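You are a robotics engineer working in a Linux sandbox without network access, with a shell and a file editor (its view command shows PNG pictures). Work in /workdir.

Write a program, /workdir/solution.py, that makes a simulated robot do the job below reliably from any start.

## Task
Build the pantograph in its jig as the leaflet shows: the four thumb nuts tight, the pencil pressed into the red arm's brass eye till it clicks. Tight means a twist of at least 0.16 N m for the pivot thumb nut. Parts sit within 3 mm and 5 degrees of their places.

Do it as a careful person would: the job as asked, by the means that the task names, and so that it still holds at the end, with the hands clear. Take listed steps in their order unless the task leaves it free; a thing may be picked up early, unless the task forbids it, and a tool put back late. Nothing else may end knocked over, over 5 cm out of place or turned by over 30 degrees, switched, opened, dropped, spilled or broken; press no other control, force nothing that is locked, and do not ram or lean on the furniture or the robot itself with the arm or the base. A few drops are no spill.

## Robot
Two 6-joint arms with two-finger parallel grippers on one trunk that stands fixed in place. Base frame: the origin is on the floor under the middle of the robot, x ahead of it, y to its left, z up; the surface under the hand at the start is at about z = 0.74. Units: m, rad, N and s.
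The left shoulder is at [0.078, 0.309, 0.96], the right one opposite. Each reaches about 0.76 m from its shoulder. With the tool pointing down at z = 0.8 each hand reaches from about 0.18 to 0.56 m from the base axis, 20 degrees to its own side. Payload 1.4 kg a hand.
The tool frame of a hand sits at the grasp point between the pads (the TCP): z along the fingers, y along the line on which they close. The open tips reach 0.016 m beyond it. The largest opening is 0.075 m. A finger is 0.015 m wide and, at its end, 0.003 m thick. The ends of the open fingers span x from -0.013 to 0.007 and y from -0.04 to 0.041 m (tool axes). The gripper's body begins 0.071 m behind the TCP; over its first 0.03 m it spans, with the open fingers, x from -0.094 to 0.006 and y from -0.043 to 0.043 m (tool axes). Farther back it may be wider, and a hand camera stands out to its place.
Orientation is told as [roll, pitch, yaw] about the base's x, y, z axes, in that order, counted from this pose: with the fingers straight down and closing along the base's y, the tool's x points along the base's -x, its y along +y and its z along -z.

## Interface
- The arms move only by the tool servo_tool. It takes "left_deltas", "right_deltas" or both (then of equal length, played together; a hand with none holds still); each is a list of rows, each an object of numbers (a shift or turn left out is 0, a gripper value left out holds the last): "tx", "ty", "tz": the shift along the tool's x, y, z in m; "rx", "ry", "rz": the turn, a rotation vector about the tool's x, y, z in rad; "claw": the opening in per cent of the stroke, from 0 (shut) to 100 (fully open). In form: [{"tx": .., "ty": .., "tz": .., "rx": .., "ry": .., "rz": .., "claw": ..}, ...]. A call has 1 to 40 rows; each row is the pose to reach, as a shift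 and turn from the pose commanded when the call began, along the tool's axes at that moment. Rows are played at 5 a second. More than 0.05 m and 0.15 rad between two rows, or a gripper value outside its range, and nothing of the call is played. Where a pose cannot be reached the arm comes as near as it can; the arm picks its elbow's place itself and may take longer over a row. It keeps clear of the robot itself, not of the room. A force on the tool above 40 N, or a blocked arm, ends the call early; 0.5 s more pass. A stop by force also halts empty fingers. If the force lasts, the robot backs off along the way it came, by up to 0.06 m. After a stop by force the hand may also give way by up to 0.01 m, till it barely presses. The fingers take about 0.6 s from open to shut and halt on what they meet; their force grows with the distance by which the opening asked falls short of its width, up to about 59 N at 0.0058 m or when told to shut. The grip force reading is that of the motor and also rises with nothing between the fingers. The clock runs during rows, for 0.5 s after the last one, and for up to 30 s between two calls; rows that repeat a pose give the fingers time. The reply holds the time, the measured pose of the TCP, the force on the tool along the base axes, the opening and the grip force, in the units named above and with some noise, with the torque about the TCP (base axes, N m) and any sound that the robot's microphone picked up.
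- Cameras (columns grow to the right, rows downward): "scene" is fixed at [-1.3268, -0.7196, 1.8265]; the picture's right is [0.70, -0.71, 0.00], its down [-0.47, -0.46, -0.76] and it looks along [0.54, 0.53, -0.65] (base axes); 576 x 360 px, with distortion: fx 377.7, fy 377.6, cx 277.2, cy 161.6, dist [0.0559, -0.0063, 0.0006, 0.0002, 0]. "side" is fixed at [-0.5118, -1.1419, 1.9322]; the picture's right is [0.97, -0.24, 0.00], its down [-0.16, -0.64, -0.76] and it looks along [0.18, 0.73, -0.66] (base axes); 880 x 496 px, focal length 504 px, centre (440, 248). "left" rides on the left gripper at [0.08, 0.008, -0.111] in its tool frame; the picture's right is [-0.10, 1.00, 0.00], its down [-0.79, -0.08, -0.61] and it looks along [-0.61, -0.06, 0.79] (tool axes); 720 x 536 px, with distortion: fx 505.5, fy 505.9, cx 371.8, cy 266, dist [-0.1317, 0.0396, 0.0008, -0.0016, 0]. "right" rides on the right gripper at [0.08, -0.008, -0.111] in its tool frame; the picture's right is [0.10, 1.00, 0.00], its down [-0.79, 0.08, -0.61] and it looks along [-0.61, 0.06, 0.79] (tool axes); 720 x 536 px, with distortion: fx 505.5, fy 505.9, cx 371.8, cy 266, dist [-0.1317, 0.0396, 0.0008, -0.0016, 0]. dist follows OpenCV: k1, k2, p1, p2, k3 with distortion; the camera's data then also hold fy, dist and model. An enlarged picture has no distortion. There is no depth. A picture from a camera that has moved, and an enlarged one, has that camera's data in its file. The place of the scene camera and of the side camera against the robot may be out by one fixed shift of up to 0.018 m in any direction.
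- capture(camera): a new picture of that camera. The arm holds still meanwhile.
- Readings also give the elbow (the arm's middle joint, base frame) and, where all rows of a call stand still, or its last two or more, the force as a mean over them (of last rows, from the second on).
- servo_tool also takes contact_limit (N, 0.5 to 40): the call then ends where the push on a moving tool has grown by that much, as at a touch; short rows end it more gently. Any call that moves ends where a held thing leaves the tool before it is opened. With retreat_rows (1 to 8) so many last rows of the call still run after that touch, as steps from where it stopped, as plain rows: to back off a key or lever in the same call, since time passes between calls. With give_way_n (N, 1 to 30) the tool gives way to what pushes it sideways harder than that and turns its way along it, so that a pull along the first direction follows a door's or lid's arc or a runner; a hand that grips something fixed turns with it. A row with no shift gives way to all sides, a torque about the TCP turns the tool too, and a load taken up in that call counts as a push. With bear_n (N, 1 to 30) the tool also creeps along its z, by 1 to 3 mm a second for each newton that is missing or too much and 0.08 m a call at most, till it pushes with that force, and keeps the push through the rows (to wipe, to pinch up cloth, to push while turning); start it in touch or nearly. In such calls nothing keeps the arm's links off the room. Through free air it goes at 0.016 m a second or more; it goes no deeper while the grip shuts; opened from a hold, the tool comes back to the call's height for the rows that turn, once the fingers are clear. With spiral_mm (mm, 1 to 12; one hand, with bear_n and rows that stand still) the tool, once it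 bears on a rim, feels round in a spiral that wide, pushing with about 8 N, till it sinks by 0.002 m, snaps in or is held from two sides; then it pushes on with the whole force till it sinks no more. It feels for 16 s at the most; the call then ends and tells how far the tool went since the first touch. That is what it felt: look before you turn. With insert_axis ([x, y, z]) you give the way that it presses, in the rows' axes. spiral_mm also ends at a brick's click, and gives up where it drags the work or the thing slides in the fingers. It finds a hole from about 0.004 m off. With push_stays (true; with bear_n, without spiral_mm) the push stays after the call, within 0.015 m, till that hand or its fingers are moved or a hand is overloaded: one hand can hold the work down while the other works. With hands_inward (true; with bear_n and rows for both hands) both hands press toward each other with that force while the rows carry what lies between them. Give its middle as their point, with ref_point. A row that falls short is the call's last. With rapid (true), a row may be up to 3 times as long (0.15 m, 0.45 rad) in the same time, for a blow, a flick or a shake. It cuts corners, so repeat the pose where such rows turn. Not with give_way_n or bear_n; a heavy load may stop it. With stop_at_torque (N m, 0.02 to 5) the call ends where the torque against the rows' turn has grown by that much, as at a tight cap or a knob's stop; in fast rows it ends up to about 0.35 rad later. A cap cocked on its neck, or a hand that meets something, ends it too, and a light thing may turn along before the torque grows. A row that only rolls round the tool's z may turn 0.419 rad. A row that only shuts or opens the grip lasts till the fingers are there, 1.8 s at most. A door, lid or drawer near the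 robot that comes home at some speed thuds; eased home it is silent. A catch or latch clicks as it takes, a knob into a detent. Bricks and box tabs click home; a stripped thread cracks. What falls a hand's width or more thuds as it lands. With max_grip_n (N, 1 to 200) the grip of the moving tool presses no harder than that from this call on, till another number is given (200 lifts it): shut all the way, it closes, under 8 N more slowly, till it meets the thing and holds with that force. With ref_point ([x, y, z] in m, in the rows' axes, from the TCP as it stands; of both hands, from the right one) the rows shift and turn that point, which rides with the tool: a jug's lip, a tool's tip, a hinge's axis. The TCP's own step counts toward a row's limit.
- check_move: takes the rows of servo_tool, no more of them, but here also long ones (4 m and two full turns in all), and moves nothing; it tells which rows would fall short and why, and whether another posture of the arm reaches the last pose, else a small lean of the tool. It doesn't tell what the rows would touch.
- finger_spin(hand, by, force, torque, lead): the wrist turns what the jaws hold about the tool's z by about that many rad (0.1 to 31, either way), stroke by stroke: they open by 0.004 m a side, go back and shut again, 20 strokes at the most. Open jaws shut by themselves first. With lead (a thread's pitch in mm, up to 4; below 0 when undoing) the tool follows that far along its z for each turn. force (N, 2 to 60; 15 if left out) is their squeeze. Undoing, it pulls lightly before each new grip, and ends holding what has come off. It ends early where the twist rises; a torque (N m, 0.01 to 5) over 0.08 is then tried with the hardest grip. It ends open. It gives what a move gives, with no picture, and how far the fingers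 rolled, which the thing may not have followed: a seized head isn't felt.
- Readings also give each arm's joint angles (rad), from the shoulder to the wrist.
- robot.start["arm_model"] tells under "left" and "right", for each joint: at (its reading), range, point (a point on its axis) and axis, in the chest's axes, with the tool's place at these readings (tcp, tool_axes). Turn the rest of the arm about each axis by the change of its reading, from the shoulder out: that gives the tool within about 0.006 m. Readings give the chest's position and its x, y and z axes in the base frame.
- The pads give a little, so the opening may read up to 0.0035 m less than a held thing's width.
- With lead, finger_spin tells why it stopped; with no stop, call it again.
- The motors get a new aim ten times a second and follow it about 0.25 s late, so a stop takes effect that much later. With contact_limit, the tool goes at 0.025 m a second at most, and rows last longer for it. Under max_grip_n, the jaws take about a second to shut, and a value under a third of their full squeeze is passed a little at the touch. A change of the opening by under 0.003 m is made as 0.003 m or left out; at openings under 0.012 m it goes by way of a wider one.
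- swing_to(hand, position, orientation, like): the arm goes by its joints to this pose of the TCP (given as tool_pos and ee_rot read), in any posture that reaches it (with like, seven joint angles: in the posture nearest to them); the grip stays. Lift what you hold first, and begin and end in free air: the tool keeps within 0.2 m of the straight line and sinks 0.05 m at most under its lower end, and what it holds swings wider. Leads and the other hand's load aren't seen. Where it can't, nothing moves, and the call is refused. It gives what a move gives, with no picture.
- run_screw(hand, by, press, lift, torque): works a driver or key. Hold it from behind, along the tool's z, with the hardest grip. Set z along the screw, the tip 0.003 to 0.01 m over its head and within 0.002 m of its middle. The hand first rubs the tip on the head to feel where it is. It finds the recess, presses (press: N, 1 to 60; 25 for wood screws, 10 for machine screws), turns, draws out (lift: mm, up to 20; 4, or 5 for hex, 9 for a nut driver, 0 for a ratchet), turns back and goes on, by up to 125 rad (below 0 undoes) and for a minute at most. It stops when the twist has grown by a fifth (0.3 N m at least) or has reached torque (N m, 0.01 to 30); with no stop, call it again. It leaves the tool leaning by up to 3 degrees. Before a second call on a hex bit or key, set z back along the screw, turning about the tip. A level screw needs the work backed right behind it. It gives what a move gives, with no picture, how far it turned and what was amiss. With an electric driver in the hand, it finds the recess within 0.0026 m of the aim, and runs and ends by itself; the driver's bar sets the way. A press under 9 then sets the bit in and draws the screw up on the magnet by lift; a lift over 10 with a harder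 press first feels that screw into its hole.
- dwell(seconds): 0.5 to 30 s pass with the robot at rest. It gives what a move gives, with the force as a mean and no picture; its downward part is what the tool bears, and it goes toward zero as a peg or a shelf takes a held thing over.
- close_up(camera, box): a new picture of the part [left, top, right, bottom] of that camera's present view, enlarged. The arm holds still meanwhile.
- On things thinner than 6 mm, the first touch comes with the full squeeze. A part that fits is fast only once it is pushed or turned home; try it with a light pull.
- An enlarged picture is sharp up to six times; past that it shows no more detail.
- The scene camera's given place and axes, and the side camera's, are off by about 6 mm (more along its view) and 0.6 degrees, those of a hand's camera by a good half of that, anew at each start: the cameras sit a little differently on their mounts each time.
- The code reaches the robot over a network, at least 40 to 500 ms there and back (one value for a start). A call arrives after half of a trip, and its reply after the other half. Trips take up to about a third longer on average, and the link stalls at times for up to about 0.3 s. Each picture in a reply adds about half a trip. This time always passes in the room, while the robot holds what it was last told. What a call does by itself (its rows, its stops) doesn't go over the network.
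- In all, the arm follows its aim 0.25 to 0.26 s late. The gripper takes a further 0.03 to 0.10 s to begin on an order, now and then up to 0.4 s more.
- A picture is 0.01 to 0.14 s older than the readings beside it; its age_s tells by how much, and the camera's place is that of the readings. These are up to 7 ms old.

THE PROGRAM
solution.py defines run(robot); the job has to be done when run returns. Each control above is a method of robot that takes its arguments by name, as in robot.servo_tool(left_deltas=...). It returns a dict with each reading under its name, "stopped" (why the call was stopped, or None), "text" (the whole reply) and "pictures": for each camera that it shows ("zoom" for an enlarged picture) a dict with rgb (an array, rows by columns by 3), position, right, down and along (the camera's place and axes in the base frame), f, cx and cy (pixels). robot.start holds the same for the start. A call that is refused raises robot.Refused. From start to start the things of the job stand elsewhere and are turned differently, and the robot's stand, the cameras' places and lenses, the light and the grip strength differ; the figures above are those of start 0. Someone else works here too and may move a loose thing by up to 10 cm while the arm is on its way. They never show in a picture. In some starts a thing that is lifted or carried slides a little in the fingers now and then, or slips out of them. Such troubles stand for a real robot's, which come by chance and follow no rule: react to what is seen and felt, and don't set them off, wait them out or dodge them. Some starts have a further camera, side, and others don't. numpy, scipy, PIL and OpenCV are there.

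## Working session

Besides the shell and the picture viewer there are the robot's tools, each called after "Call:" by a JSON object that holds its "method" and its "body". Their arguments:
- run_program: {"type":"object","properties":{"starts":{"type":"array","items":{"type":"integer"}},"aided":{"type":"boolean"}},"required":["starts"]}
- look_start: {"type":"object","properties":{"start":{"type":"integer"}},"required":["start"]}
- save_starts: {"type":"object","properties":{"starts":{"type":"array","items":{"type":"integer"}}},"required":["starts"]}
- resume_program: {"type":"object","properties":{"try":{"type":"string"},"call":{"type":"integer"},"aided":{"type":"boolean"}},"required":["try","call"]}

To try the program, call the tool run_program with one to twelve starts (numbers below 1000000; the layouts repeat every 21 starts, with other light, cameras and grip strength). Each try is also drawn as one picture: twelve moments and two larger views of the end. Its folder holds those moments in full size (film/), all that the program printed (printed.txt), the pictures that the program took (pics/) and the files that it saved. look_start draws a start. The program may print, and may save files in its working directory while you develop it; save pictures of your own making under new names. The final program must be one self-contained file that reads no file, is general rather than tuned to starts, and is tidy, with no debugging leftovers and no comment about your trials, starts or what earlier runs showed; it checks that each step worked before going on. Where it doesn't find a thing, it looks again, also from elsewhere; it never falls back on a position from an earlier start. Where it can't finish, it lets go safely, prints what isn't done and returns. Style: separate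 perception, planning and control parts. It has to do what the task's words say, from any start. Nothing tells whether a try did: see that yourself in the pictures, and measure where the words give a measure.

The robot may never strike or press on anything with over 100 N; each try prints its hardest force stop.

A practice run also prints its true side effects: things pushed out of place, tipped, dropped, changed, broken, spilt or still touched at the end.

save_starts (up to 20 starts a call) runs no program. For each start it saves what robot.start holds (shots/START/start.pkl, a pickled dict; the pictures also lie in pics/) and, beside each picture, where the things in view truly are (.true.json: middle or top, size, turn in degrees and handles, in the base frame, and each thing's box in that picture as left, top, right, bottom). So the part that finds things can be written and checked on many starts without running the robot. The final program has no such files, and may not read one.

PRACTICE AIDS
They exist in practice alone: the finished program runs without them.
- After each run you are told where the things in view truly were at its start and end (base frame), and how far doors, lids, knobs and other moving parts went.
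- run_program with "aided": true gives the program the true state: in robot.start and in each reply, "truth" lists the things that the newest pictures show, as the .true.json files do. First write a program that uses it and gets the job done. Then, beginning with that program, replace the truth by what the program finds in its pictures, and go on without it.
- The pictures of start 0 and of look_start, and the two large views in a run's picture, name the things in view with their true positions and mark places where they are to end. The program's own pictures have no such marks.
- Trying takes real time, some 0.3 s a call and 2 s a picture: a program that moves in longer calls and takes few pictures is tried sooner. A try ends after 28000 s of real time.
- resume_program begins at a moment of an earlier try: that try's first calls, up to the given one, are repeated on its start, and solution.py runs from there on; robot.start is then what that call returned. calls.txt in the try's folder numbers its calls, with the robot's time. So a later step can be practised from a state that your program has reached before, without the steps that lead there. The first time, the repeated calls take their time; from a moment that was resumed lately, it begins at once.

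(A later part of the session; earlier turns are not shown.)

```bash
cd /workdir; cat > dump.py <<'E'
import json,sys,pickle
for s in range(25):
    d=pickle.load(open(f'shots/{s}/start.pkl','rb'))
    print('== start',s,list(d['pictures']),'L',d['left_tool_pos'],'R',d['right_tool_pos'],d['chest position'], d['chest axes'][0], [ (k,v['rgb'].shape[:2],round(v['f'])) for k,v in d['pictures'].items()])
    t=json.load(open(f'shots/{s}/pics/000_scene.true.json'))
    for x in t['things']:
        print('   ',x['name'],x['centre'],x['size'],x['yaw'],x['tilt'],{k:v for k,v in x.items() if k not in('name','centre','size','yaw','tilt','box','foot_top_z')} or '')
E
python3 dump.py | head -230
```

```text
== start 0 ['scene', 'right', 'left', 'side'] L [0.2858, 0.4301, 0.9672] R [0.2944, -0.1554, 0.9677] [0.0, -0.0, 0.9602] [1.0, -0.0002, 0.0] [('scene', (360, 576), 378), ('right', (536, 720), 506), ('left', (536, 720), 506), ('side', (496, 880), 504)]
    pivot post [0.655, -0.379, 0.767] [0.018, 0.018, 0.054] -139.0 0 
    tracer post [0.404, -0.336, 0.749] [0.018, 0.018, 0.054] -14.0 90 
    pivot post [0.451, -0.109, 0.779] [0.018, 0.018, 0.054] 30.0 6 
    pivot post [0.617, 0.023, 0.767] [0.018, 0.018, 0.054] -125.0 0 
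    anchor block [0.289, -0.43, 0.763] [0.032, 0.032, 0.046] -24.0 0 
    anchor arm [0.43, 0.278, 0.759] [0.304, 0.018, 0.006] 168.0 0 
    link arm [0.439, 0.318, 0.759] [0.164, 0.018, 0.006] 168.0 0 
    pencil arm [0.447, 0.357, 0.759] [0.304, 0.018, 0.006] 168.0 0 
    link arm [0.456, 0.396, 0.759] [0.164, 0.018, 0.006] 168.0 0 
    pivot thumb nut [0.624, -0.248, 0.747] [0.026, 0.026, 0.014] 178.0 0 
    pivot thumb nut [0.614, -0.308, 0.747] [0.026, 0.026, 0.014] 130.0 0 
    pivot thumb nut [0.32, -0.314, 0.747] [0.026, 0.026, 0.014] -70.0 0 
    pivot thumb nut [0.27, -0.158, 0.747] [0.026, 0.026, 0.014] 70.0 0 
    pantograph pencil [0.381, -0.446, 0.783] [0.016, 0.016, 0.081] -97.0 0 
    brass thumb nut [0.355, 0.56, 0.747] [0.026, 0.026, 0.014] -90.0 0 
    side upright [0.46, 0.585, 0.845] [0.02, 0.02, 0.199] -90.0 0 
== start 1 ['scene', 'right', 'left', 'side'] L [0.2949, 0.4141, 0.9654] R [0.3479, -0.2713, 0.9679] [0.0, -0.0, 0.9599] [1.0, -0.0002, 0.0] [('scene', (360, 576), 447), ('right', (536, 720), 506), ('left', (536, 720), 506), ('side', (496, 880), 621)]
    pivot post [0.662, -0.073, 0.767] [0.018, 0.018, 0.054] -110.0 0 
    tracer post [0.331, -0.348, 0.749] [0.018, 0.018, 0.054] 130.0 90 
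    pivot post [0.404, -0.282, 0.767] [0.018, 0.018, 0.054] -15.0 0 
    pivot post [0.644, -0.43, 0.767] [0.018, 0.018, 0.054] -164.0 0 
    anchor block [0.619, -0.208, 0.763] [0.032, 0.032, 0.046] -94.0 0 
    anchor arm [0.414, 0.329, 0.759] [0.304, 0.018, 0.006] 166.0 0 
    link arm [0.424, 0.368, 0.759] [0.164, 0.018, 0.006] 166.0 0 
    pencil arm [0.433, 0.407, 0.759] [0.304, 0.018, 0.006] 166.0 0 
    link arm [0.442, 0.446, 0.759] [0.164, 0.018, 0.006] 166.0 0 
    pivot thumb nut [0.371, -0.326, 0.747] [0.026, 0.026, 0.014] 71.0 0 
    pivot thumb nut [0.301, -0.415, 0.747] [0.026, 0.026, 0.014] -74.0 0 
    pivot thumb nut [0.51, -0.214, 0.747] [0.026, 0.026, 0.014] 128.0 0 
    pivot thumb nut [0.734, -0.313, 0.747] [0.026, 0.026, 0.014] -58.0 0 
    pantograph pencil [0.457, -0.427, 0.783] [0.016, 0.016, 0.081] -82.0 0 
    arm rest [0.428, 0.388, 0.748] [0.16, 0.14, 0.016] -104.0 0 
    post holder [0.515, -0.305, 0.749] [0.1, 0.13, 0.018] -90.0 0 
== start 2 ['scene', 'right', 'left', 'side'] L [0.3213, 0.2288, 0.9962] R [0.2808, -0.4342, 0.9659] [-0.0001, 0.0002, 0.9601] [1.0, 0.0, 0.0] [('scene', (360, 576), 483), ('right', (536, 720), 506), ('left', (536, 720), 506), ('side', (496, 880), 602)]
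    pivot post [0.759, -0.074, 0.767] [0.018, 0.018, 0.054] -139.0 0 
    tracer post [0.423, -0.196, 0.749] [0.018, 0.018, 0.054] 96.0 90 
    pivot post [0.65, -0.066, 0.767] [0.018, 0.018, 0.054] -115.0 0 
    pivot post [0.592, -0.122, 0.767] [0.018, 0.018, 0.054] 155.0 0 
    anchor block [0.4, -0.285, 0.763] [0.032, 0.032, 0.046] -13.0 0 
    anchor arm [0.466, 0.417, 0.759] [0.304, 0.018, 0.006] 156.0 0 
    link arm [0.482, 0.453, 0.759] [0.164, 0.018, 0.006] 156.0 0 
    pencil arm [0.498, 0.49, 0.759] [0.304, 0.018, 0.006] 156.0 0 
    link arm [0.514, 0.527, 0.759] [0.164, 0.018, 0.006] 156.0 0 
    pivot thumb nut [0.335, 0.046, 0.747] [0.026, 0.026, 0.014] -175.0 0 
    pivot thumb nut [0.676, -0.265, 0.747] [0.026, 0.026, 0.014] -5.0 0 
    pivot thumb nut [0.351, -0.163, 0.747] [0.026, 0.026, 0.014] 162.0 0 
    pivot thumb nut [0.341, -0.044, 0.747] [0.026, 0.026, 0.014] -148.0 0 
    pantograph pencil [0.494, -0.315, 0.783] [0.016, 0.016, 0.081] -65.0 0 
    pencil stand [0.494, -0.315, 0.762] [0.044, 0.044, 0.044] -65.0 0 
    arm rest [0.49, 0.472, 0.748] [0.16, 0.14, 0.016] -114.0 0 
== start 3 ['scene', 'right', 'left', 'side'] L [0.296, 0.4049, 0.9625] R [0.2149, -0.5105, 0.9661] [0.0001, -0.0, 0.96] [1.0, -0.0002, 0.0] [('scene', (360, 576), 524), ('right', (536, 720), 506), ('left', (536, 720), 506), ('side', (496, 880), 651)]
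    pivot post [0.413, -0.383, 0.767] [0.018, 0.018, 0.054] -116.0 0 
    tracer post [0.436, -0.251, 0.749] [0.018, 0.018, 0.054] 122.0 90 
    pivot post [0.717, -0.293, 0.767] [0.018, 0.018, 0.054] -14.0 0 
    pivot post [0.378, -0.332, 0.749] [0.018, 0.018, 0.054] -22.0 90 
    anchor block [0.326, 0.138, 0.763] [0.032, 0.032, 0.046] -138.0 0 
    anchor arm [0.443, 0.357, 0.759] [0.304, 0.018, 0.006] 180.0 0 
    link arm [0.443, 0.397, 0.759] [0.164, 0.018, 0.006] 180.0 0 
    pencil arm [0.443, 0.437, 0.759] [0.304, 0.018, 0.006] 180.0 0 
    link arm [0.443, 0.477, 0.759] [0.164, 0.018, 0.006] 180.0 0 
    pivot thumb nut [0.427, -0.186, 0.747] [0.026, 0.026, 0.014] 175.0 0 
    pivot thumb nut [0.418, -0.281, 0.747] [0.026, 0.026, 0.014] -162.0 0 
    pivot thumb nut [0.346, -0.253, 0.747] [0.026, 0.026, 0.014] 37.0 0 
    pivot thumb nut [0.622, -0.369, 0.747] [0.026, 0.026, 0.014] 67.0 0 
    pantograph pencil [0.485, -0.351, 0.783] [0.016, 0.016, 0.081] -104.0 0 
    arm rest [0.443, 0.417, 0.748] [0.16, 0.14, 0.016] -90.0 0 
    brass thumb nut [0.405, 0.66, 0.747] [0.026, 0.026, 0.014] -90.0 0 
== start 4 ['scene', 'right', 'left', 'side'] L [0.2945, 0.4062, 0.9887] R [0.3181, -0.2332, 1.0289] [-0.0001, 0.0, 0.96] [1.0, -0.0002, 0.0] [('scene', (360, 576), 467), ('right', (536, 720), 506), ('left', (536, 720), 506), ('side', (496, 880), 632)]
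    pivot post [0.721, -0.389, 0.767] [0.018, 0.018, 0.054] -29.0 0 
    tracer post [0.751, -0.222, 0.749] [0.018, 0.018, 0.054] -165.0 90 
    pivot post [0.579, -0.261, 0.767] [0.018, 0.018, 0.054] 107.0 0 
    pivot post [0.453, -0.27, 0.767] [0.018, 0.018, 0.054] 13.0 0 
    anchor block [0.81, -0.268, 0.763] [0.032, 0.032, 0.046] -150.0 0 
    anchor arm [0.565, 0.259, 0.759] [0.304, 0.018, 0.006] 179.0 0 
    link arm [0.565, 0.299, 0.759] [0.164, 0.018, 0.006] 179.0 0 
    pencil arm [0.566, 0.339, 0.759] [0.304, 0.018, 0.006] 179.0 0 
    link arm [0.566, 0.379, 0.759] [0.164, 0.018, 0.006] 179.0 0 
    pivot thumb nut [0.737, -0.443, 0.747] [0.026, 0.026, 0.014] 18.0 0 
    pivot thumb nut [0.446, -0.476, 0.747] [0.026, 0.026, 0.014] -36.0 0 
    pivot thumb nut [0.491, -0.332, 0.747] [0.026, 0.026, 0.014] 172.0 0 
    pivot thumb nut [0.373, -0.063, 0.747] [0.026, 0.026, 0.014] -100.0 0 
    pantograph pencil [0.43, -0.413, 0.783] [0.016, 0.016, 0.081] -111.0 0 
    brass thumb nut [0.455, 0.56, 0.747] [0.026, 0.026, 0.014] -90.0 0 
    pencil stand [0.43, -0.413, 0.762] [0.044, 0.044, 0.044] -111.0 0 
== start 5 ['scene', 'right', 'left', 'side'] L [0.3078, 0.3737, 0.9665] R [0.3209, -0.2795, 0.9671] [0.0001, -0.0001, 0.96] [1.0, -0.0002, 0.0] [('scene', (360, 576), 402), ('right', (536, 720), 506), ('left', (536, 720), 506), ('side', (496, 880), 522)]
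    pivot post [0.285, -0.412, 0.767] [0.018, 0.018, 0.054] 118.0 0 
    tracer post [0.538, -0.245, 0.757] [0.018, 0.018, 0.054] 91.0 57 
    pivot post [0.399, -0.291, 0.767] [0.018, 0.018, 0.054] 51.0 0 
    pivot post [0.416, -0.334, 0.767] [0.018, 0.018, 0.054] -117.0 0 
    anchor block [0.346, -0.323, 0.763] [0.032, 0.032, 0.046] 9.0 0 
    anchor arm [0.55, 0.263, 0.759] [0.304, 0.018, 0.006] -166.0 0 
    link arm [0.54, 0.302, 0.759] [0.164, 0.018, 0.006] -166.0 0 
    pencil arm [0.531, 0.341, 0.759] [0.304, 0.018, 0.006] -166.0 0 
    link arm [0.522, 0.38, 0.759] [0.164, 0.018, 0.006] -166.0 0 
    pivot thumb nut [0.287, -0.331, 0.747] [0.026, 0.026, 0.014] -72.0 0 
    pivot thumb nut [0.269, -0.068, 0.747] [0.026, 0.026, 0.014] 131.0 0 
    pivot thumb nut [0.437, -0.474, 0.747] [0.026, 0.026, 0.014] 33.0 0 
    pivot thumb nut [0.66, -0.291, 0.747] [0.026, 0.026, 0.014] 46.0 0 
    pantograph pencil [0.517, -0.473, 0.783] [0.016, 0.016, 0.081] -87.0 0 
    brass thumb nut [0.355, 0.56, 0.747] [0.026, 0.026, 0.014] -90.0 0 
    side upright [0.46, 0.585, 0.845] [0.02, 0.02, 0.199] -90.0 0 
== start 6 ['scene', 'right', 'left', 'side'] L [0.289, 0.4202, 0.9658] R [0.3237, -0.2251, 0.9673] [-0.0001, -0.0001, 0.96] [1.0, -0.0002, 0.0] [('scene', (360, 576), 382), ('right', (536, 720), 506), ('left', (536, 720), 506), ('side', (496, 880), 455)]
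    pivot post [0.704, -0.07, 0.767] [0.018, 0.018, 0.054] -96.0 0 
    tracer post [0.626, -0.207, 0.749] [0.018, 0.018, 0.054] 74.0 90 
    pivot post [0.739, -0.038, 0.749] [0.018, 0.018, 0.054] 62.0 90 
    pivot post [0.424, -0.248, 0.767] [0.018, 0.018, 0.054] -113.0 0 
    anchor block [0.737, -0.339, 0.763] [0.032, 0.032, 0.046] 158.0 0 
    anchor arm [0.555, 0.305, 0.759] [0.304, 0.018, 0.006] 180.0 0 
    link arm [0.555, 0.345, 0.759] [0.164, 0.018, 0.006] 180.0 0 
    pencil arm [0.555, 0.385, 0.759] [0.304, 0.018, 0.006] 180.0 0 
    link arm [0.555, 0.425, 0.759] [0.164, 0.018, 0.006] 180.0 0 
    pivot thumb nut [0.593, -0.384, 0.747] [0.026, 0.026, 0.014] -19.0 0 
    pivot thumb nut [0.405, -0.427, 0.747] [0.026, 0.026, 0.014] -120.0 0 
    pivot thumb nut [0.392, -0.191, 0.747] [0.026, 0.026, 0.014] 69.0 0 
    pivot thumb nut [0.374, -0.308, 0.747] [0.026, 0.026, 0.014] -121.0 0 
    pantograph pencil [0.515, -0.395, 0.783] [0.016, 0.016, 0.081] -90.0 0 
    pencil stand [0.515, -0.395, 0.762] [0.044, 0.044, 0.044] -90.0 0 
    brass thumb nut [0.455, 0.61, 0.747] [0.026, 0.026, 0.014] -90.0 0 
== start 7 ['scene', 'right', 'left', 'side'] L [0.2734, 0.0229, 0.9696] R [0.2571, -0.2973, 0.9673] [0.0, 0.0, 0.96] [1.0, 0.0, 0.0] [('scene', (360, 576), 485), ('right', (536, 720), 506), ('left', (536, 720), 506), ('side', (496, 880), 660)]
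    pivot post [0.355, -0.392, 0.767] [0.018, 0.018, 0.054] -41.0 0 
    tracer post [0.694, -0.36, 0.749] [0.018, 0.018, 0.054] -59.0 90 
    pivot post [0.359, -0.301, 0.767] [0.018, 0.018, 0.054] 150.0 0 
    pivot post [0.676, -0.27, 0.767] [0.018, 0.018, 0.054] -115.0 0 
    anchor block [0.492, -0.446, 0.763] [0.032, 0.032, 0.046] 133.0 0 
    anchor arm [0.39, 0.278, 0.759] [0.304, 0.018, 0.006] 167.0 0 
    link arm [0.399, 0.317, 0.759] [0.164, 0.018, 0.006] 167.0 0 
    pencil arm [0.408, 0.356, 0.759] [0.304, 0.018, 0.006] 167.0 0 
    link arm [0.416, 0.395, 0.759] [0.164, 0.018, 0.006] 167.0 0 
    pivot thumb nut [0.303, -0.37, 0.747] [0.026, 0.026, 0.014] 109.0 0 
    pivot thumb nut [0.308, -0.282, 0.747] [0.026, 0.026, 0.014] -30.0 0 
    pivot thumb nut [0.609, -0.438, 0.747] [0.026, 0.026, 0.014] -117.0 0 
    pivot thumb nut [0.403, -0.278, 0.747] [0.026, 0.026, 0.014] 173.0 0 
    pantograph pencil [0.416, -0.453, 0.783] [0.016, 0.016, 0.081] -67.0 0 
    pencil stand [0.416, -0.453, 0.762] [0.044, 0.044, 0.044] -67.0 0 
    post holder [0.515, -0.355, 0.749] [0.1, 0.13, 0.018] -90.0 0 
== start 8 ['scene', 'right', 'left', 'side'] L [0.3468, 0.1916, 0.9679] R [0.2653, -0.4604, 0.9641] [0.0, -0.0, 0.96] [1.0, -0.0002, 0.0] [('scene', (360, 576), 343), ('right', (536, 720), 506), ('left', (536, 720), 506), ('side', (496, 880), 569)]
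    pivot post [0.394, -0.133, 0.767] [0.018, 0.018, 0.054] 61.0 0 
    tracer post [0.482, -0.271, 0.749] [0.018, 0.018, 0.054] 35.0 90 
    pivot post [0.444, -0.238, 0.767] [0.018, 0.018, 0.054] -90.0 0 
    pivot post [0.751, 0.095, 0.767] [0.018, 0.018, 0.054] -173.0 0 
    anchor block [0.376, -0.014, 0.763] [0.032, 0.032, 0.046] -18.0 0 
    anchor arm [0.472, 0.417, 0.759] [0.304, 0.018, 0.006] 156.0 0 
    link arm [0.488, 0.454, 0.759] [0.164, 0.018, 0.006] 156.0 0 
    pencil arm [0.505, 0.49, 0.759] [0.304, 0.018, 0.006] 156.0 0 
    link arm [0.521, 0.526, 0.759] [0.164, 0.018, 0.006] 156.0 0 
    pivot thumb nut [0.714, -0.108, 0.747] [0.026, 0.026, 0.014] -71.0 0 
    pivot thumb nut [0.752, -0.304, 0.747] [0.026, 0.026, 0.014] -10.0 0 
    pivot thumb nut [0.402, -0.204, 0.747] [0.026, 0.026, 0.014] 68.0 0 
    pantograph pencil [0.6, -0.309, 0.783] [0.016, 0.016, 0.081] -94.0 0 
    arm rest [0.497, 0.472, 0.748] [0.16, 0.14, 0.016] -114.0 0 
    pencil stand [0.6, -0.309, 0.762] [0.044, 0.044, 0.044] -94.0 0 
== start 9 ['scene', 'right', 'left', 'side'] L [0.3033, 0.3876, 0.9664] R [0.1934, -0.5182, 0.9669] [0.0003, -0.0, 0.9599] [1.0, -0.0002, 0.0] [('scene', (360, 576), 444), ('right', (536, 720), 506), ('left', (536, 720), 506), ('side', (496, 880), 534)]
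    pivot post [0.607, -0.375, 0.767] [0.018, 0.018, 0.054] 165.0 0 
    tracer post [0.627, -0.101, 0.749] [0.018, 0.018, 0.054] 140.0 90 
    pivot post [0.414, -0.362, 0.767] [0.018, 0.018, 0.054] 0.0 0 
    pivot post [0.6, -0.274, 0.767] [0.018, 0.018, 0.054] 135.0 0 
    anchor block [0.675, -0.414, 0.763] [0.032, 0.032, 0.046] 47.0 0 
    anchor arm [0.565, 0.248, 0.759] [0.304, 0.018, 0.006] 176.0 0 
    link arm [0.568, 0.288, 0.759] [0.164, 0.018, 0.006] 176.0 0 
    pencil arm [0.571, 0.328, 0.759] [0.304, 0.018, 0.006] 176.0 0 
    link arm [0.574, 0.368, 0.759] [0.164, 0.018, 0.006] 176.0 0 
    pivot thumb nut [0.361, -0.334, 0.747] [0.026, 0.026, 0.014] -49.0 0 
    pivot thumb nut [0.535, -0.269, 0.747] [0.026, 0.026, 0.014] 131.0 0 
    pivot thumb nut [0.497, -0.454, 0.747] [0.026, 0.026, 0.014] 129.0 0 
    pivot thumb nut [0.302, -0.287, 0.747] [0.026, 0.026, 0.014] -157.0 0 
    pantograph pencil [0.354, -0.424, 0.783] [0.016, 0.016, 0.081] -117.0 0 
    pencil stand [0.354, -0.424, 0.762] [0.044, 0.044, 0.044] -117.0 0 
    brass thumb nut [0.355, 0.56, 0.747] [0.026, 0.026, 0.014] -90.0 0 
== start 10 ['scene', 'right', 'left', 'side'] L [0.2938, 0.4129, 0.9645] R [0.2215, -0.5029, 1.0136] [-0.0001, -0.0001, 0.9602] [1.0, -0.0002, 0.0] [('scene', (360, 576), 343), ('right', (536, 720), 506), ('left', (536, 720), 506), ('side', (496, 880), 681)]
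    pivot post [0.78, -0.371, 0.767] [0.018, 0.018, 0.054] -22.0 0 
    tracer post [0.697, 0.041, 0.749] [0.018, 0.018, 0.054] -76.0 90 
    pivot post [0.516, -0.224, 0.767] [0.018, 0.018, 0.054] -85.0 0 
    pivot post [0.419, -0.369, 0.767] [0.018, 0.018, 0.054] 92.0 0 
    anchor block [0.338, -0.303, 0.763] [0.032, 0.032, 0.046] 96.0 0 
    anchor arm [0.519, 0.315, 0.759] [0.304, 0.018, 0.006] -165.0 0 
    link arm [0.508, 0.353, 0.759] [0.164, 0.018, 0.006] -165.0 0 
    pencil arm [0.498, 0.392, 0.759] [0.304, 0.018, 0.006] -165.0 0 
    link arm [0.488, 0.431, 0.759] [0.164, 0.018, 0.006] -165.0 0 
    pivot thumb nut [0.672, -0.148, 0.747] [0.026, 0.026, 0.014] 137.0 0 
    pivot thumb nut [0.367, -0.376, 0.747] [0.026, 0.026, 0.014] 158.0 0 
    pivot thumb nut [0.344, -0.145, 0.747] [0.026, 0.026, 0.014] 52.0 0 
    pivot thumb nut [0.347, -0.246, 0.747] [0.026, 0.026, 0.014] -165.0 0 
    pantograph pencil [0.42, -0.277, 0.783] [0.016, 0.016, 0.081] -63.0 0 
    arm rest [0.503, 0.373, 0.748] [0.16, 0.14, 0.016] -75.0 0 
    brass thumb nut [0.405, 0.61, 0.747] [0.026, 0.026, 0.014] -90.0 0 
== start 11 ['scene', 'right', 'left', 'side'] L [0.2949, 0.4013, 0.9649] R [0.3136, -0.2392, 0.9678] [-0.0001, 0.0001, 0.9601] [1.0, -0.0002, 0.0] [('scene', (360, 576), 469), ('right', (536, 720), 506), ('left', (536, 720), 506), ('side', (496, 880), 514)]
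    pivot post [0.637, -0.311, 0.767] [0.018, 0.018, 0.054] 28.0 0 
    tracer post [0.403, -0.407, 0.749] [0.018, 0.018, 0.054] 107.0 90 
    pivot post [0.547, -0.3, 0.767] [0.018, 0.018, 0.054] -58.0 0 
    pivot post [0.607, -0.354, 0.767] [0.018, 0.018, 0.054] -5.0 0 
    anchor block [0.378, -0.344, 0.763] [0.032, 0.032, 0.046] 76.0 0 
    anchor arm [0.457, 0.206, 0.759] [0.304, 0.018, 0.006] -165.0 0 
    link arm [0.447, 0.244, 0.759] [0.164, 0.018, 0.006] -165.0 0 
    pencil arm [0.436, 0.283, 0.759] [0.304, 0.018, 0.006] -165.0 0 
    link arm [0.425, 0.321, 0.759] [0.164, 0.018, 0.006] -165.0 0 
    pivot thumb nut [0.653, -0.107, 0.747] [0.026, 0.026, 0.014] -59.0 0 
    pivot thumb nut [0.311, -0.425, 0.747] [0.026, 0.026, 0.014] 75.0 0 
    pivot thumb nut [0.66, -0.461, 0.747] [0.026, 0.026, 0.014] -64.0 0 
    pivot thumb nut [0.454, -0.313, 0.747] [0.026, 0.026, 0.014] 153.0 0 
    pantograph pencil [0.41, -0.518, 0.783] [0.016, 0.016, 0.081] -75.0 0 
    brass thumb nut [0.355, 0.51, 0.747] [0.026, 0.026, 0.014] -90.0 0 
    side upright [0.46, 0.535, 0.845] [0.02, 0.02, 0.199] -90.0 0 
== start 12 ['scene', 'right', 'left', 'side'] L [0.3037, 0.3859, 0.9657] R [0.2948, -0.2617, 0.9924] [0.0001, -0.0, 0.96] [1.0, 0.0, 0.0] [('scene', (360, 576), 358), ('right', (536, 720), 506), ('left', (536, 720), 506), ('side', (496, 880), 498)]
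    pivot post [0.767, -0.308, 0.767] [0.018, 0.018, 0.054] 129.0 0 
    tracer post [0.448, -0.417, 0.749] [0.018, 0.018, 0.054] 22.0 90 
    pivot post [0.381, -0.317, 0.767] [0.018, 0.018, 0.054] 100.0 0 
    pivot post [0.485, -0.478, 0.767] [0.018, 0.018, 0.054] 120.0 0 
    anchor block [0.331, -0.045, 0.763] [0.032, 0.032, 0.046] 68.0 0 
    anchor arm [0.467, 0.269, 0.759] [0.304, 0.018, 0.006] 169.0 0 
    link arm [0.475, 0.309, 0.759] [0.164, 0.018, 0.006] 169.0 0 
    pencil arm [0.482, 0.348, 0.759] [0.304, 0.018, 0.006] 169.0 0 
    link arm [0.489, 0.387, 0.759] [0.164, 0.018, 0.006] 169.0 0 
    pivot thumb nut [0.736, -0.242, 0.747] [0.026, 0.026, 0.014] -97.0 0 
    pivot thumb nut [0.333, -0.364, 0.747] [0.026, 0.026, 0.014] -48.0 0 
    pivot thumb nut [0.36, -0.269, 0.747] [0.026, 0.026, 0.014] -162.0 0 
    pivot thumb nut [0.363, -0.448, 0.747] [0.026, 0.026, 0.014] -165.0 0 
    pantograph pencil [0.429, -0.475, 0.783] [0.016, 0.016, 0.081] -93.0 0 
    arm rest [0.478, 0.328, 0.748] [0.16, 0.14, 0.016] -101.0 0 
    brass thumb nut [0.405, 0.56, 0.747] [0.026, 0.026, 0.014] -90.0 0 
== start 13 ['scene', 'right', 'left', 'side'] L [0.2764, 0.2855, 0.9665] R [0.3002, -0.3906, 0.9645] [0.0001, -0.0001, 0.96] [1.0, -0.0002, 0.0] [('scene', (360, 576), 387), ('right', (536, 720), 506), ('left', (536, 720), 506), ('side', (496, 880), 469)]
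    pivot post [0.295, 0.211, 0.767] [0.018, 0.018, 0.054] 26.0 0 
    tracer post [0.62, 0.128, 0.749] [0.018, 0.018, 0.054] 130.0 90 
    pivot post [0.324, -0.029, 0.767] [0.018, 0.018, 0.054] 92.0 0 
    pivot post [0.438, -0.023, 0.767] [0.018, 0.018, 0.054] 64.0 0 
    anchor block [0.292, 0.03, 0.763] [0.032, 0.032, 0.046] 148.0 0 
    anchor arm [0.49, 0.489, 0.759] [0.304, 0.018, 0.006] 180.0 0 
    link arm [0.49, 0.529, 0.759] [0.164, 0.018, 0.006] 180.0 0 
    pencil arm [0.491, 0.569, 0.759] [0.304, 0.018, 0.006] 180.0 0 
    link arm [0.491, 0.609, 0.759] [0.164, 0.018, 0.006] 180.0 0 Traceback (most recent call last):
  File "/workdir/dump.py", line 7, in <module>
    print('   ',x['name'],x['centre'],x['size'],x['yaw'],x['tilt'],{k:v for k,v in x.items() if k not in('name','centre','size','yaw','tilt','box','foot_top_z')} or '')
    ~~~~~^^^^^^^^^^^^^^^^^^^^^^^^^^^^^^^^^^^^^^^^^^^^^^^^^^^^^^^^^^^^^^^^^^^^^^^^^^^^^^^^^^^^^^^^^^^^^^^^^^^^^^^^^^^^^^^^^^^^^^^^^^^^^^^^^^^^^^^^^^^^^^^^^^^^^^^^^^^^^^^
BrokenPipeError: [Errno 32] Broken pipe
```

```bash
cd /workdir; python3 dump.py | tail -n +231 | grep -v "link arm" | cut -c1-150 | sed 's/\[0.0[0-9]*, 0.0[0-9]*, 0.0[0-9]*\]//'
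cat > mont.py <<'E'
import sys,pickle,numpy as np,cv2
ims=[]
ss=[int(a) for a in sys.argv[2:]]
rows=[]
for s in ss:
    d=pickle.load(open(f'shots/{s}/start.pkl','rb'))
    r=[]
    for c in('right','left'):
        im=d['pictures'][c]['rgb'][::-1,::-1].copy()
        cv2.putText(im,f'{s} {c}',(5,25),0,0.8,(255,0,255),2)
        r.append(im)
    rows.append(np.hstack(r[::-1]))
cv2.imwrite(sys.argv[1],np.vstack(rows)[:,:,::-1])
E
python3 mont.py m1.png 1 2 3
```

```text
    pivot thumb nut [0.272, -0.049, 0.747]  65.0 0 
    pivot thumb nut [0.367, -0.03, 0.747]  -177.0 0 
    pivot thumb nut [0.5, -0.014, 0.747]  59.0 0 
    pivot thumb nut [0.64, -0.041, 0.747]  72.0 0 
    pantograph pencil [0.401, -0.101, 0.783]  -119.0 0 
    pencil stand [0.401, -0.101, 0.762]  -119.0 0 
    arm rest [0.49, 0.549, 0.748] [0.16, 0.14, 0.016] -90.0 0 
== start 14 ['scene', 'right', 'left', 'side'] L [0.2903, 0.4137, 0.9669] R [0.3471, -0.2587, 0.9685] [0.0, -0.0002, 0.9601] [1.0, -0.0002, 0.0] [('sc
    pivot post [0.571, -0.171, 0.749]  -6.0 90 
    tracer post [0.449, -0.206, 0.749]  -156.0 90 
    pivot post [0.649, -0.06, 0.767]  32.0 0 
    pivot post [0.466, -0.302, 0.767]  149.0 0 
    anchor block [0.647, -0.35, 0.763]  -44.0 0 
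    anchor arm [0.456, 0.368, 0.759] [0.304, 0.018, 0.006] 155.0 0 
    pencil arm [0.49, 0.441, 0.759] [0.304, 0.018, 0.006] 155.0 0 
    pivot thumb nut [0.402, -0.309, 0.747]  32.0 0 
    pivot thumb nut [0.322, -0.177, 0.747]  -136.0 0 
    pivot thumb nut [0.465, -0.178, 0.747]  -89.0 0 
    pivot thumb nut [0.444, -0.361, 0.747]  -55.0 0 
    pantograph pencil [0.574, -0.37, 0.783]  -71.0 0 
    arm rest [0.481, 0.422, 0.748] [0.16, 0.14, 0.016] -115.0 0 
    post holder [0.565, -0.255, 0.749] [0.1, 0.13, 0.018] -90.0 0 
== start 15 ['scene', 'right', 'left', 'side'] L [0.2764, 0.4487, 0.9651] R [0.2505, -0.4786, 0.9648] [-0.0, -0.0, 0.9601] [1.0, -0.0002, 0.0] [('scen
    pivot post [0.594, -0.315, 0.767]  -171.0 0 
    tracer post [0.508, -0.157, 0.749]  -19.0 90 
    pivot post [0.518, -0.123, 0.767]  115.0 0 
    pivot post [0.43, -0.225, 0.767]  42.0 0 
    anchor block [0.376, 0.023, 0.763]  -146.0 0 
    anchor arm [0.492, 0.425, 0.759] [0.304, 0.018, 0.006] -158.0 0 
    pencil arm [0.463, 0.499, 0.759] [0.304, 0.018, 0.006] -158.0 0 
    pivot thumb nut [0.625, -0.121, 0.747]  -177.0 0 
    pivot thumb nut [0.389, -0.141, 0.747]  -46.0 0 
    pivot thumb nut [0.382, -0.32, 0.747]  -51.0 0 
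    pivot thumb nut [0.473, -0.164, 0.747]  -112.0 0 
    pantograph pencil [0.495, -0.265, 0.783]  -55.0 0 
    arm rest [0.47, 0.48, 0.748] [0.16, 0.14, 0.016] -68.0 0 
    brass thumb nut [0.455, 0.71, 0.747]  -90.0 0 
== start 16 ['scene', 'right', 'left', 'side'] L [0.2887, 0.4204, 0.9878] R [0.3083, -0.2459, 1.0303] [0.0001, 0.0001, 0.9601] [1.0, -0.0002, 0.0] [('
    pivot post [0.698, -0.228, 0.767]  150.0 0 
    tracer post [0.492, -0.327, 0.749]  33.0 90 
    pivot post [0.371, -0.276, 0.767]  12.0 0 
    pivot post [0.45, -0.2, 0.767]  124.0 0 
    anchor block [0.328, 0.027, 0.763]  15.0 0 
    anchor arm [0.548, 0.398, 0.759] [0.304, 0.018, 0.006] -151.0 0 
    pencil arm [0.51, 0.468, 0.759] [0.304, 0.018, 0.006] -151.0 0 
    pivot thumb nut [0.427, -0.348, 0.747]  132.0 0 
    pivot thumb nut [0.347, -0.374, 0.747]  -159.0 0 
    pivot thumb nut [0.363, -0.226, 0.747]  -111.0 0 
    pivot thumb nut [0.559, -0.339, 0.747]  -57.0 0 
    pantograph pencil [0.438, -0.276, 0.783]  -112.0 0 
    pencil stand [0.438, -0.276, 0.762]  -112.0 0 
    arm rest [0.519, 0.45, 0.748] [0.16, 0.14, 0.016] -61.0 0 
== start 17 ['scene', 'right', 'left', 'side'] L [0.2101, 0.515, 0.9661] R [0.2666, -0.0559, 0.9673] [-0.0001, 0.0002, 0.9598] [1.0, 0.0, 0.0] [('scen
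    pivot post [0.685, 0.013, 0.767]  95.0 0 
    tracer post [0.29, 0.102, 0.749]  172.0 90 
    pivot post [0.634, 0.375, 0.749]  -85.0 90 
    pivot post [0.408, -0.098, 0.767]  59.0 0 
    anchor block [0.321, 0.04, 0.763]  -19.0 0 
    anchor arm [0.393, 0.634, 0.759] [0.304, 0.018, 0.006] -170.0 0 
    pencil arm [0.378, 0.713, 0.759] [0.304, 0.018, 0.006] -170.0 0 
    pivot thumb nut [0.41, 0.029, 0.747]  -169.0 0 
    pivot thumb nut [0.454, 0.08, 0.747]  -70.0 0 
    pivot thumb nut [0.632, 0.177, 0.747]  -99.0 0 
    pivot thumb nut [0.524, -0.133, 0.747]  -86.0 0 
    pantograph pencil [0.331, -0.035, 0.783]  -111.0 0 
    pencil stand [0.331, -0.035, 0.762]  -111.0 0 
    arm rest [0.382, 0.693, 0.748] [0.16, 0.14, 0.016] -80.0 0 
== start 18 ['scene', 'right', 'left', 'side'] L [0.3056, 0.1288, 0.9682] R [0.2519, -0.4775, 0.966] [-0.0, -0.0, 0.9601] [1.0, -0.0002, 0.0] [('scene
    pivot post [0.658, -0.327, 0.767]  127.0 0 
    tracer post [0.603, -0.177, 0.749]  158.0 90 
    pivot post [0.414, -0.198, 0.749]  -7.0 90 
    pivot post [0.691, 0.073, 0.767]  85.0 0 
    anchor block [0.335, -0.03, 0.763]  151.0 0 
    anchor arm [0.5, 0.381, 0.759] [0.304, 0.018, 0.006] 173.0 0 
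    pencil arm [0.51, 0.46, 0.759] [0.304, 0.018, 0.006] 173.0 0 
    pivot thumb nut [0.384, -0.207, 0.747]  -139.0 0 
    pivot thumb nut [0.418, -0.275, 0.747]  65.0 0 
    pivot thumb nut [0.504, -0.364, 0.747]  -24.0 0 
    pivot thumb nut [0.466, -0.248, 0.747]  170.0 0 
    pantograph pencil [0.56, -0.361, 0.783]  -92.0 0 
    pencil stand [0.56, -0.361, 0.762]  -92.0 0 
    post holder [0.565, -0.255, 0.749] [0.1, 0.13, 0.018] -90.0 0 
== start 19 ['scene', 'right', 'left', 'side'] L [0.2979, 0.3963, 0.9651] R [0.2852, -0.2737, 0.967] [0.0, -0.0001, 0.9598] [1.0, -0.0002, 0.0] [('sce
    pivot post [0.483, -0.29, 0.749]  143.0 90 
    tracer post [0.441, -0.268, 0.749]  -165.0 90 
    pivot post [0.382, -0.414, 0.767]  170.0 0 
    pivot post [0.444, -0.322, 0.767]  -84.0 0 
    anchor block [0.756, -0.304, 0.763]  -36.0 0 
    anchor arm [0.402, 0.289, 0.759] [0.304, 0.018, 0.006] 156.0 0 
    pencil arm [0.434, 0.362, 0.759] [0.304, 0.018, 0.006] 156.0 0 
    pivot thumb nut [0.361, -0.287, 0.747]  154.0 0 
    pivot thumb nut [0.347, -0.165, 0.747]  49.0 0 
    pivot thumb nut [0.354, -0.368, 0.747]  -51.0 0 
    pivot thumb nut [0.457, -0.287, 0.747]  7.0 0 
    pantograph pencil [0.447, -0.414, 0.783]  -77.0 0 
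    arm rest [0.426, 0.344, 0.748] [0.16, 0.14, 0.016] -114.0 0 
    brass thumb nut [0.405, 0.56, 0.747]  -90.0 0 
== start 20 ['scene', 'right', 'left', 'side'] L [0.3029, 0.3874, 0.9652] R [0.3034, -0.2523, 0.9671] [-0.0001, -0.0001, 0.9599] [1.0, -0.0002, 0.0] [
    pivot post [0.569, -0.437, 0.767]  -4.0 0 
    tracer post [0.311, -0.311, 0.749]  -28.0 90 
    pivot post [0.657, -0.36, 0.767]  87.0 0 
    pivot post [0.357, -0.411, 0.767]  -166.0 0 
    anchor block [0.643, -0.216, 0.763]  168.0 0 
    anchor arm [0.505, 0.305, 0.759] [0.304, 0.018, 0.006] 180.0 0 
    pencil arm [0.505, 0.385, 0.759] [0.304, 0.018, 0.006] 180.0 0 
    pivot thumb nut [0.52, -0.409, 0.747]  -149.0 0 
    pivot thumb nut [0.457, -0.276, 0.747]  166.0 0 
    pivot thumb nut [0.543, -0.2, 0.747]  10.0 0 
    pivot thumb nut [0.323, -0.092, 0.747]  163.0 0 
    pantograph pencil [0.465, -0.395, 0.783]  -90.0 0 
    pencil stand [0.465, -0.395, 0.762]  -90.0 0 
    arm rest [0.505, 0.365, 0.748] [0.16, 0.14, 0.016] -90.0 0 
== start 21 ['scene', 'right', 'left', 'side'] L [0.2643, 0.0759, 0.9975] R [0.2871, -0.1698, 1.0283] [0.0001, -0.0, 0.9601] [1.0, -0.0002, 0.0] [('sc
    pivot post [0.655, -0.379, 0.767]  -139.0 0 
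    tracer post [0.404, -0.336, 0.749]  -14.0 90 
    pivot post [0.451, -0.109, 0.779]  30.0 6 
    pivot post [0.617, 0.023, 0.767]  -125.0 0 
    anchor block [0.289, -0.43, 0.763]  -24.0 0 
    anchor arm [0.43, 0.278, 0.759] [0.304, 0.018, 0.006] 168.0 0 
    pencil arm [0.447, 0.357, 0.759] [0.304, 0.018, 0.006] 168.0 0 
    pivot thumb nut [0.624, -0.248, 0.747]  178.0 0 
    pivot thumb nut [0.614, -0.308, 0.747]  130.0 0 
    pivot thumb nut [0.32, -0.314, 0.747]  -70.0 0 
    pivot thumb nut [0.27, -0.158, 0.747]  70.0 0 
    pantograph pencil [0.381, -0.446, 0.783]  -97.0 0 
    pencil stand [0.381, -0.446, 0.762]  -97.0 0 
    post holder [0.515, -0.355, 0.749] [0.1, 0.13, 0.018] -90.0 0 
== start 22 ['scene', 'right', 'left', 'side'] L [0.2906, 0.4124, 0.9665] R [0.3299, -0.2147, 0.9679] [0.0001, -0.0001, 0.96] [1.0, -0.0002, 0.0] [('s
    pivot post [0.662, -0.073, 0.767]  -110.0 0 
    tracer post [0.331, -0.348, 0.749]  130.0 90 
    pivot post [0.404, -0.282, 0.767]  -15.0 0 
    pivot post [0.644, -0.43, 0.767]  -164.0 0 
    anchor block [0.619, -0.208, 0.763]  -94.0 0 
    anchor arm [0.414, 0.329, 0.759] [0.304, 0.018, 0.006] 166.0 0 
    pencil arm [0.433, 0.407, 0.759] [0.304, 0.018, 0.006] 166.0 0 
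    pivot thumb nut [0.371, -0.326, 0.747]  71.0 0 
    pivot thumb nut [0.301, -0.415, 0.747]  -74.0 0 
    pivot thumb nut [0.51, -0.214, 0.747]  128.0 0 
    pivot thumb nut [0.734, -0.313, 0.747]  -58.0 0 
    pantograph pencil [0.457, -0.427, 0.783]  -82.0 0 
    arm rest [0.428, 0.388, 0.748] [0.16, 0.14, 0.016] -104.0 0 
    brass thumb nut [0.355, 0.61, 0.747]  -90.0 0 
== start 23 ['scene', 'right', 'left', 'side'] L [0.3278, 0.2187, 0.9675] R [0.2811, -0.434, 0.9991] [-0.0001, 0.0001, 0.9598] [1.0, -0.0002, 0.0] [('
    pivot post [0.759, -0.074, 0.767]  -139.0 0 
    tracer post [0.423, -0.196, 0.749]  96.0 90 
    pivot post [0.65, -0.066, 0.767]  -115.0 0 
    pivot post [0.592, -0.122, 0.767]  155.0 0 
    anchor block [0.4, -0.285, 0.763]  -13.0 0 
    anchor arm [0.466, 0.417, 0.759] [0.304, 0.018, 0.006] 156.0 0 
    pencil arm [0.498, 0.49, 0.759] [0.304, 0.018, 0.006] 156.0 0 
    pivot thumb nut [0.335, 0.046, 0.747]  -175.0 0 
    pivot thumb nut [0.676, -0.265, 0.747]  -5.0 0 
    pivot thumb nut [0.351, -0.163, 0.747]  162.0 0 
    pivot thumb nut [0.341, -0.045, 0.747]  -148.0 0 
    pantograph pencil [0.494, -0.315, 0.783]  -65.0 0 
    pencil stand [0.494, -0.315, 0.762]  -65.0 0 
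    arm rest [0.49, 0.472, 0.748] [0.16, 0.14, 0.016] -114.0 0 
== start 24 ['scene', 'right', 'left', 'side'] L [0.2949, 0.4043, 0.9651] R [0.3138, -0.2409, 1.0271] [-0.0001, 0.0002, 0.96] [1.0, -0.0002, 0.0] [('s
    pivot post [0.413, -0.383, 0.767]  -116.0 0 
    tracer post [0.436, -0.251, 0.749]  122.0 90 
    pivot post [0.717, -0.293, 0.767]  -14.0 0 
    pivot post [0.378, -0.332, 0.749]  -22.0 90 
    anchor block [0.326, 0.138, 0.763]  -138.0 0 
    anchor arm [0.443, 0.357, 0.759] [0.304, 0.018, 0.006] 180.0 0 
    pencil arm [0.443, 0.437, 0.759] [0.304, 0.018, 0.006] 180.0 0 
    pivot thumb nut [0.427, -0.186, 0.747]  175.0 0 
    pivot thumb nut [0.418, -0.281, 0.747]  -162.0 0 
    pivot thumb nut [0.346, -0.253, 0.747]  37.0 0 
    pivot thumb nut [0.622, -0.369, 0.747]  67.0 0 
    pantograph pencil [0.485, -0.351, 0.783]  -104.0 0 
    arm rest [0.443, 0.417, 0.748] [0.16, 0.14, 0.016] -90.0 0 
    pencil stand [0.485, -0.351, 0.762]  -104.0 0 
```

Call:
{"method": "look_start", "body": {"start": 13}}

```text
clock: 0.0
left_tool_pos: [0.2764, 0.2855, 0.9665]
left_ee_rot: [0.012, -0.003, -0.008]
left_contact_force: [-0.7, 0.0, -0.5]
left_ft_torque: [0.0, -0.03, -0.02]
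left_opening: 0.0749
left_finger_force: 0.1
left_joint angles: [0.065, -0.044, 0.0, 1.922, 1.262, 1.583, 0.056]
left_elbow: [0.0679, 0.299, 1.2241]
right_tool_pos: [0.3002, -0.3906, 0.9645]
right_ee_rot: [-0.005, 0.024, -0.012]
right_contact_force: [0.1, 0.3, -1.1]
right_ft_torque: [0.04, 0.01, -0.02]
right_opening: 0.0749
right_finger_force: 0.0
right_joint angles: [-0.302, 0.122, 0.0, 1.761, 1.279, 1.583, -0.29]
right_elbow: [0.1102, -0.316, 1.2219]
chest position: [0.0001, -0.0001, 0.96]
chest axes: [[1.0, -0.0002, 0.0], [0.0002, 1.0, 0.0], [0.0, 0.0, 1.0]]
pictures: runs/003_start13/pics/000_scene.png, runs/003_start13/pics/000_right.png, runs/003_start13/pics/000_left.png, runs/003_start13/pics/000_side.png
```

View /workdir/m1.png

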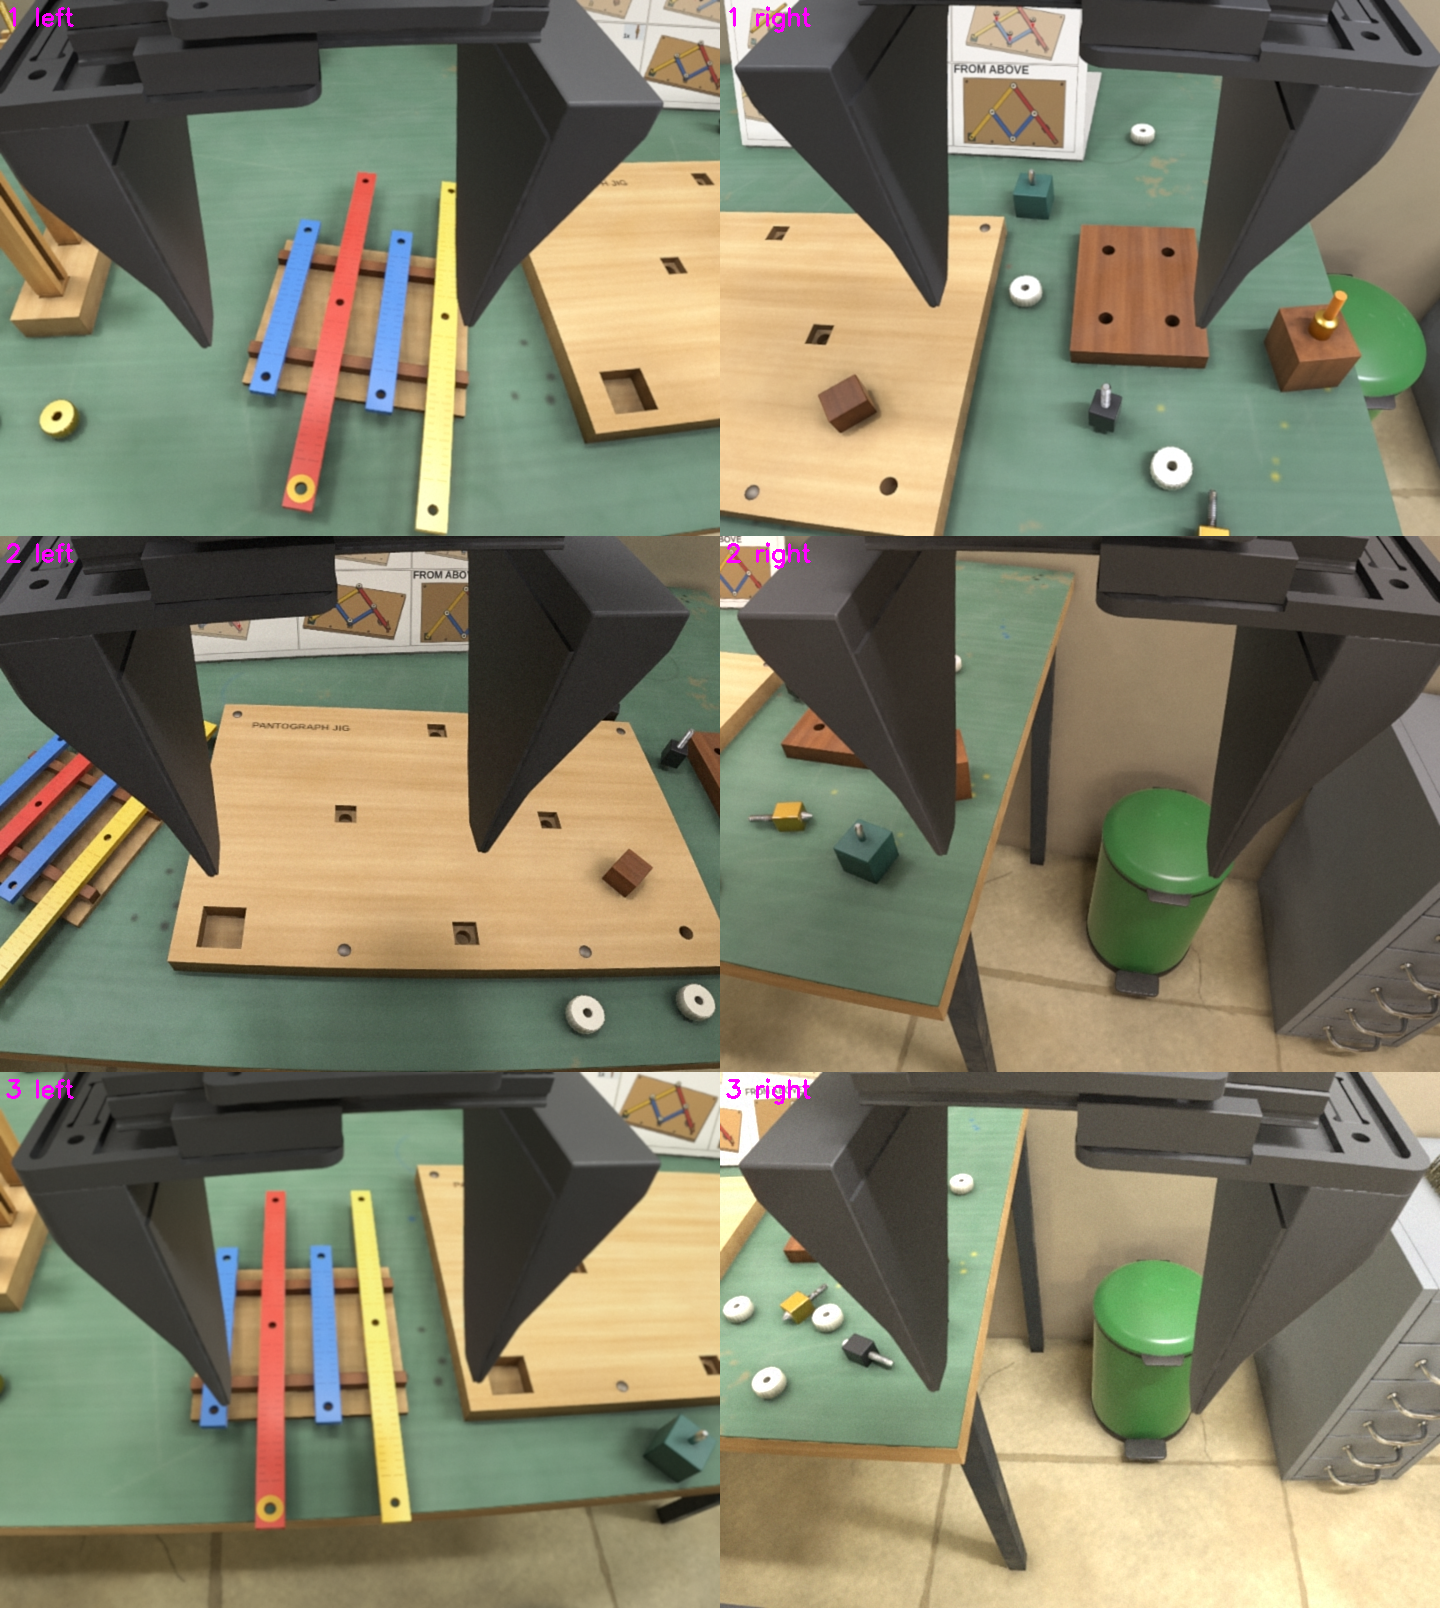

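View /workdir/runs/003_start13/pics/000_side.png

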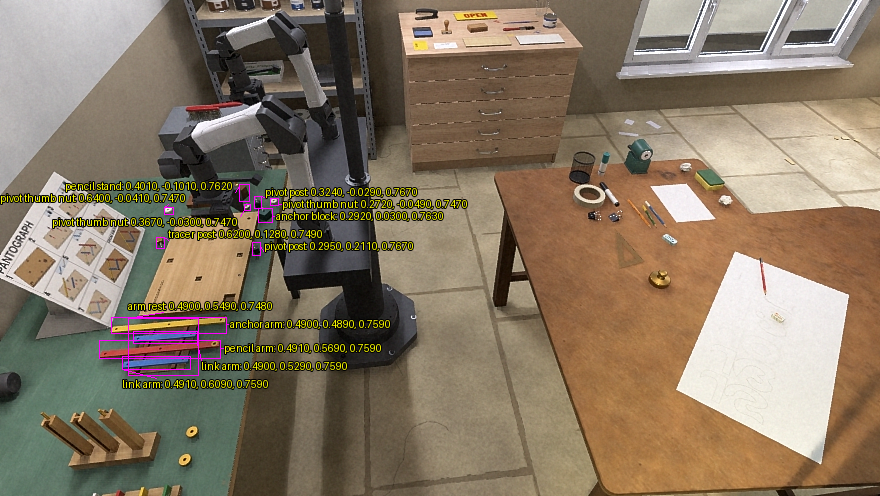

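```bash
cd /workdir; cat > solution.py <<'E'
import numpy as np, cv2
def run(robot):
    r=robot.swing_to(hand='left',position=[0.42,0.12,1.02],orientation=[0,-0.6,0])
    print(r['text'])
    r=robot.capture(camera='left')
    print(r['text'])
    r=robot.swing_to(hand='left',position=[0.48,0.12,1.05],orientation=[0,-1.1,0])
    print(r['text'])
    r=robot.capture(camera='left')
    for box in ([100,0,620,300],[100,0,360,200],[360,0,620,200],[230,100,490,300]):
        r=robot.close_up(camera='left',box=box)
        print(r['text'], {k:(v if k!='rgb' else v.shape) for k,v in r['pictures']['zoom'].items()})
    r=robot.servo_tool(left_deltas=[{'tx':0.01}])
    print(r['text'],r.keys(),r['pictures'].keys())
    r=robot.check_move(left_deltas=[{'tz':0.5}])
    print(r)
E
```

```text
(no output)
```

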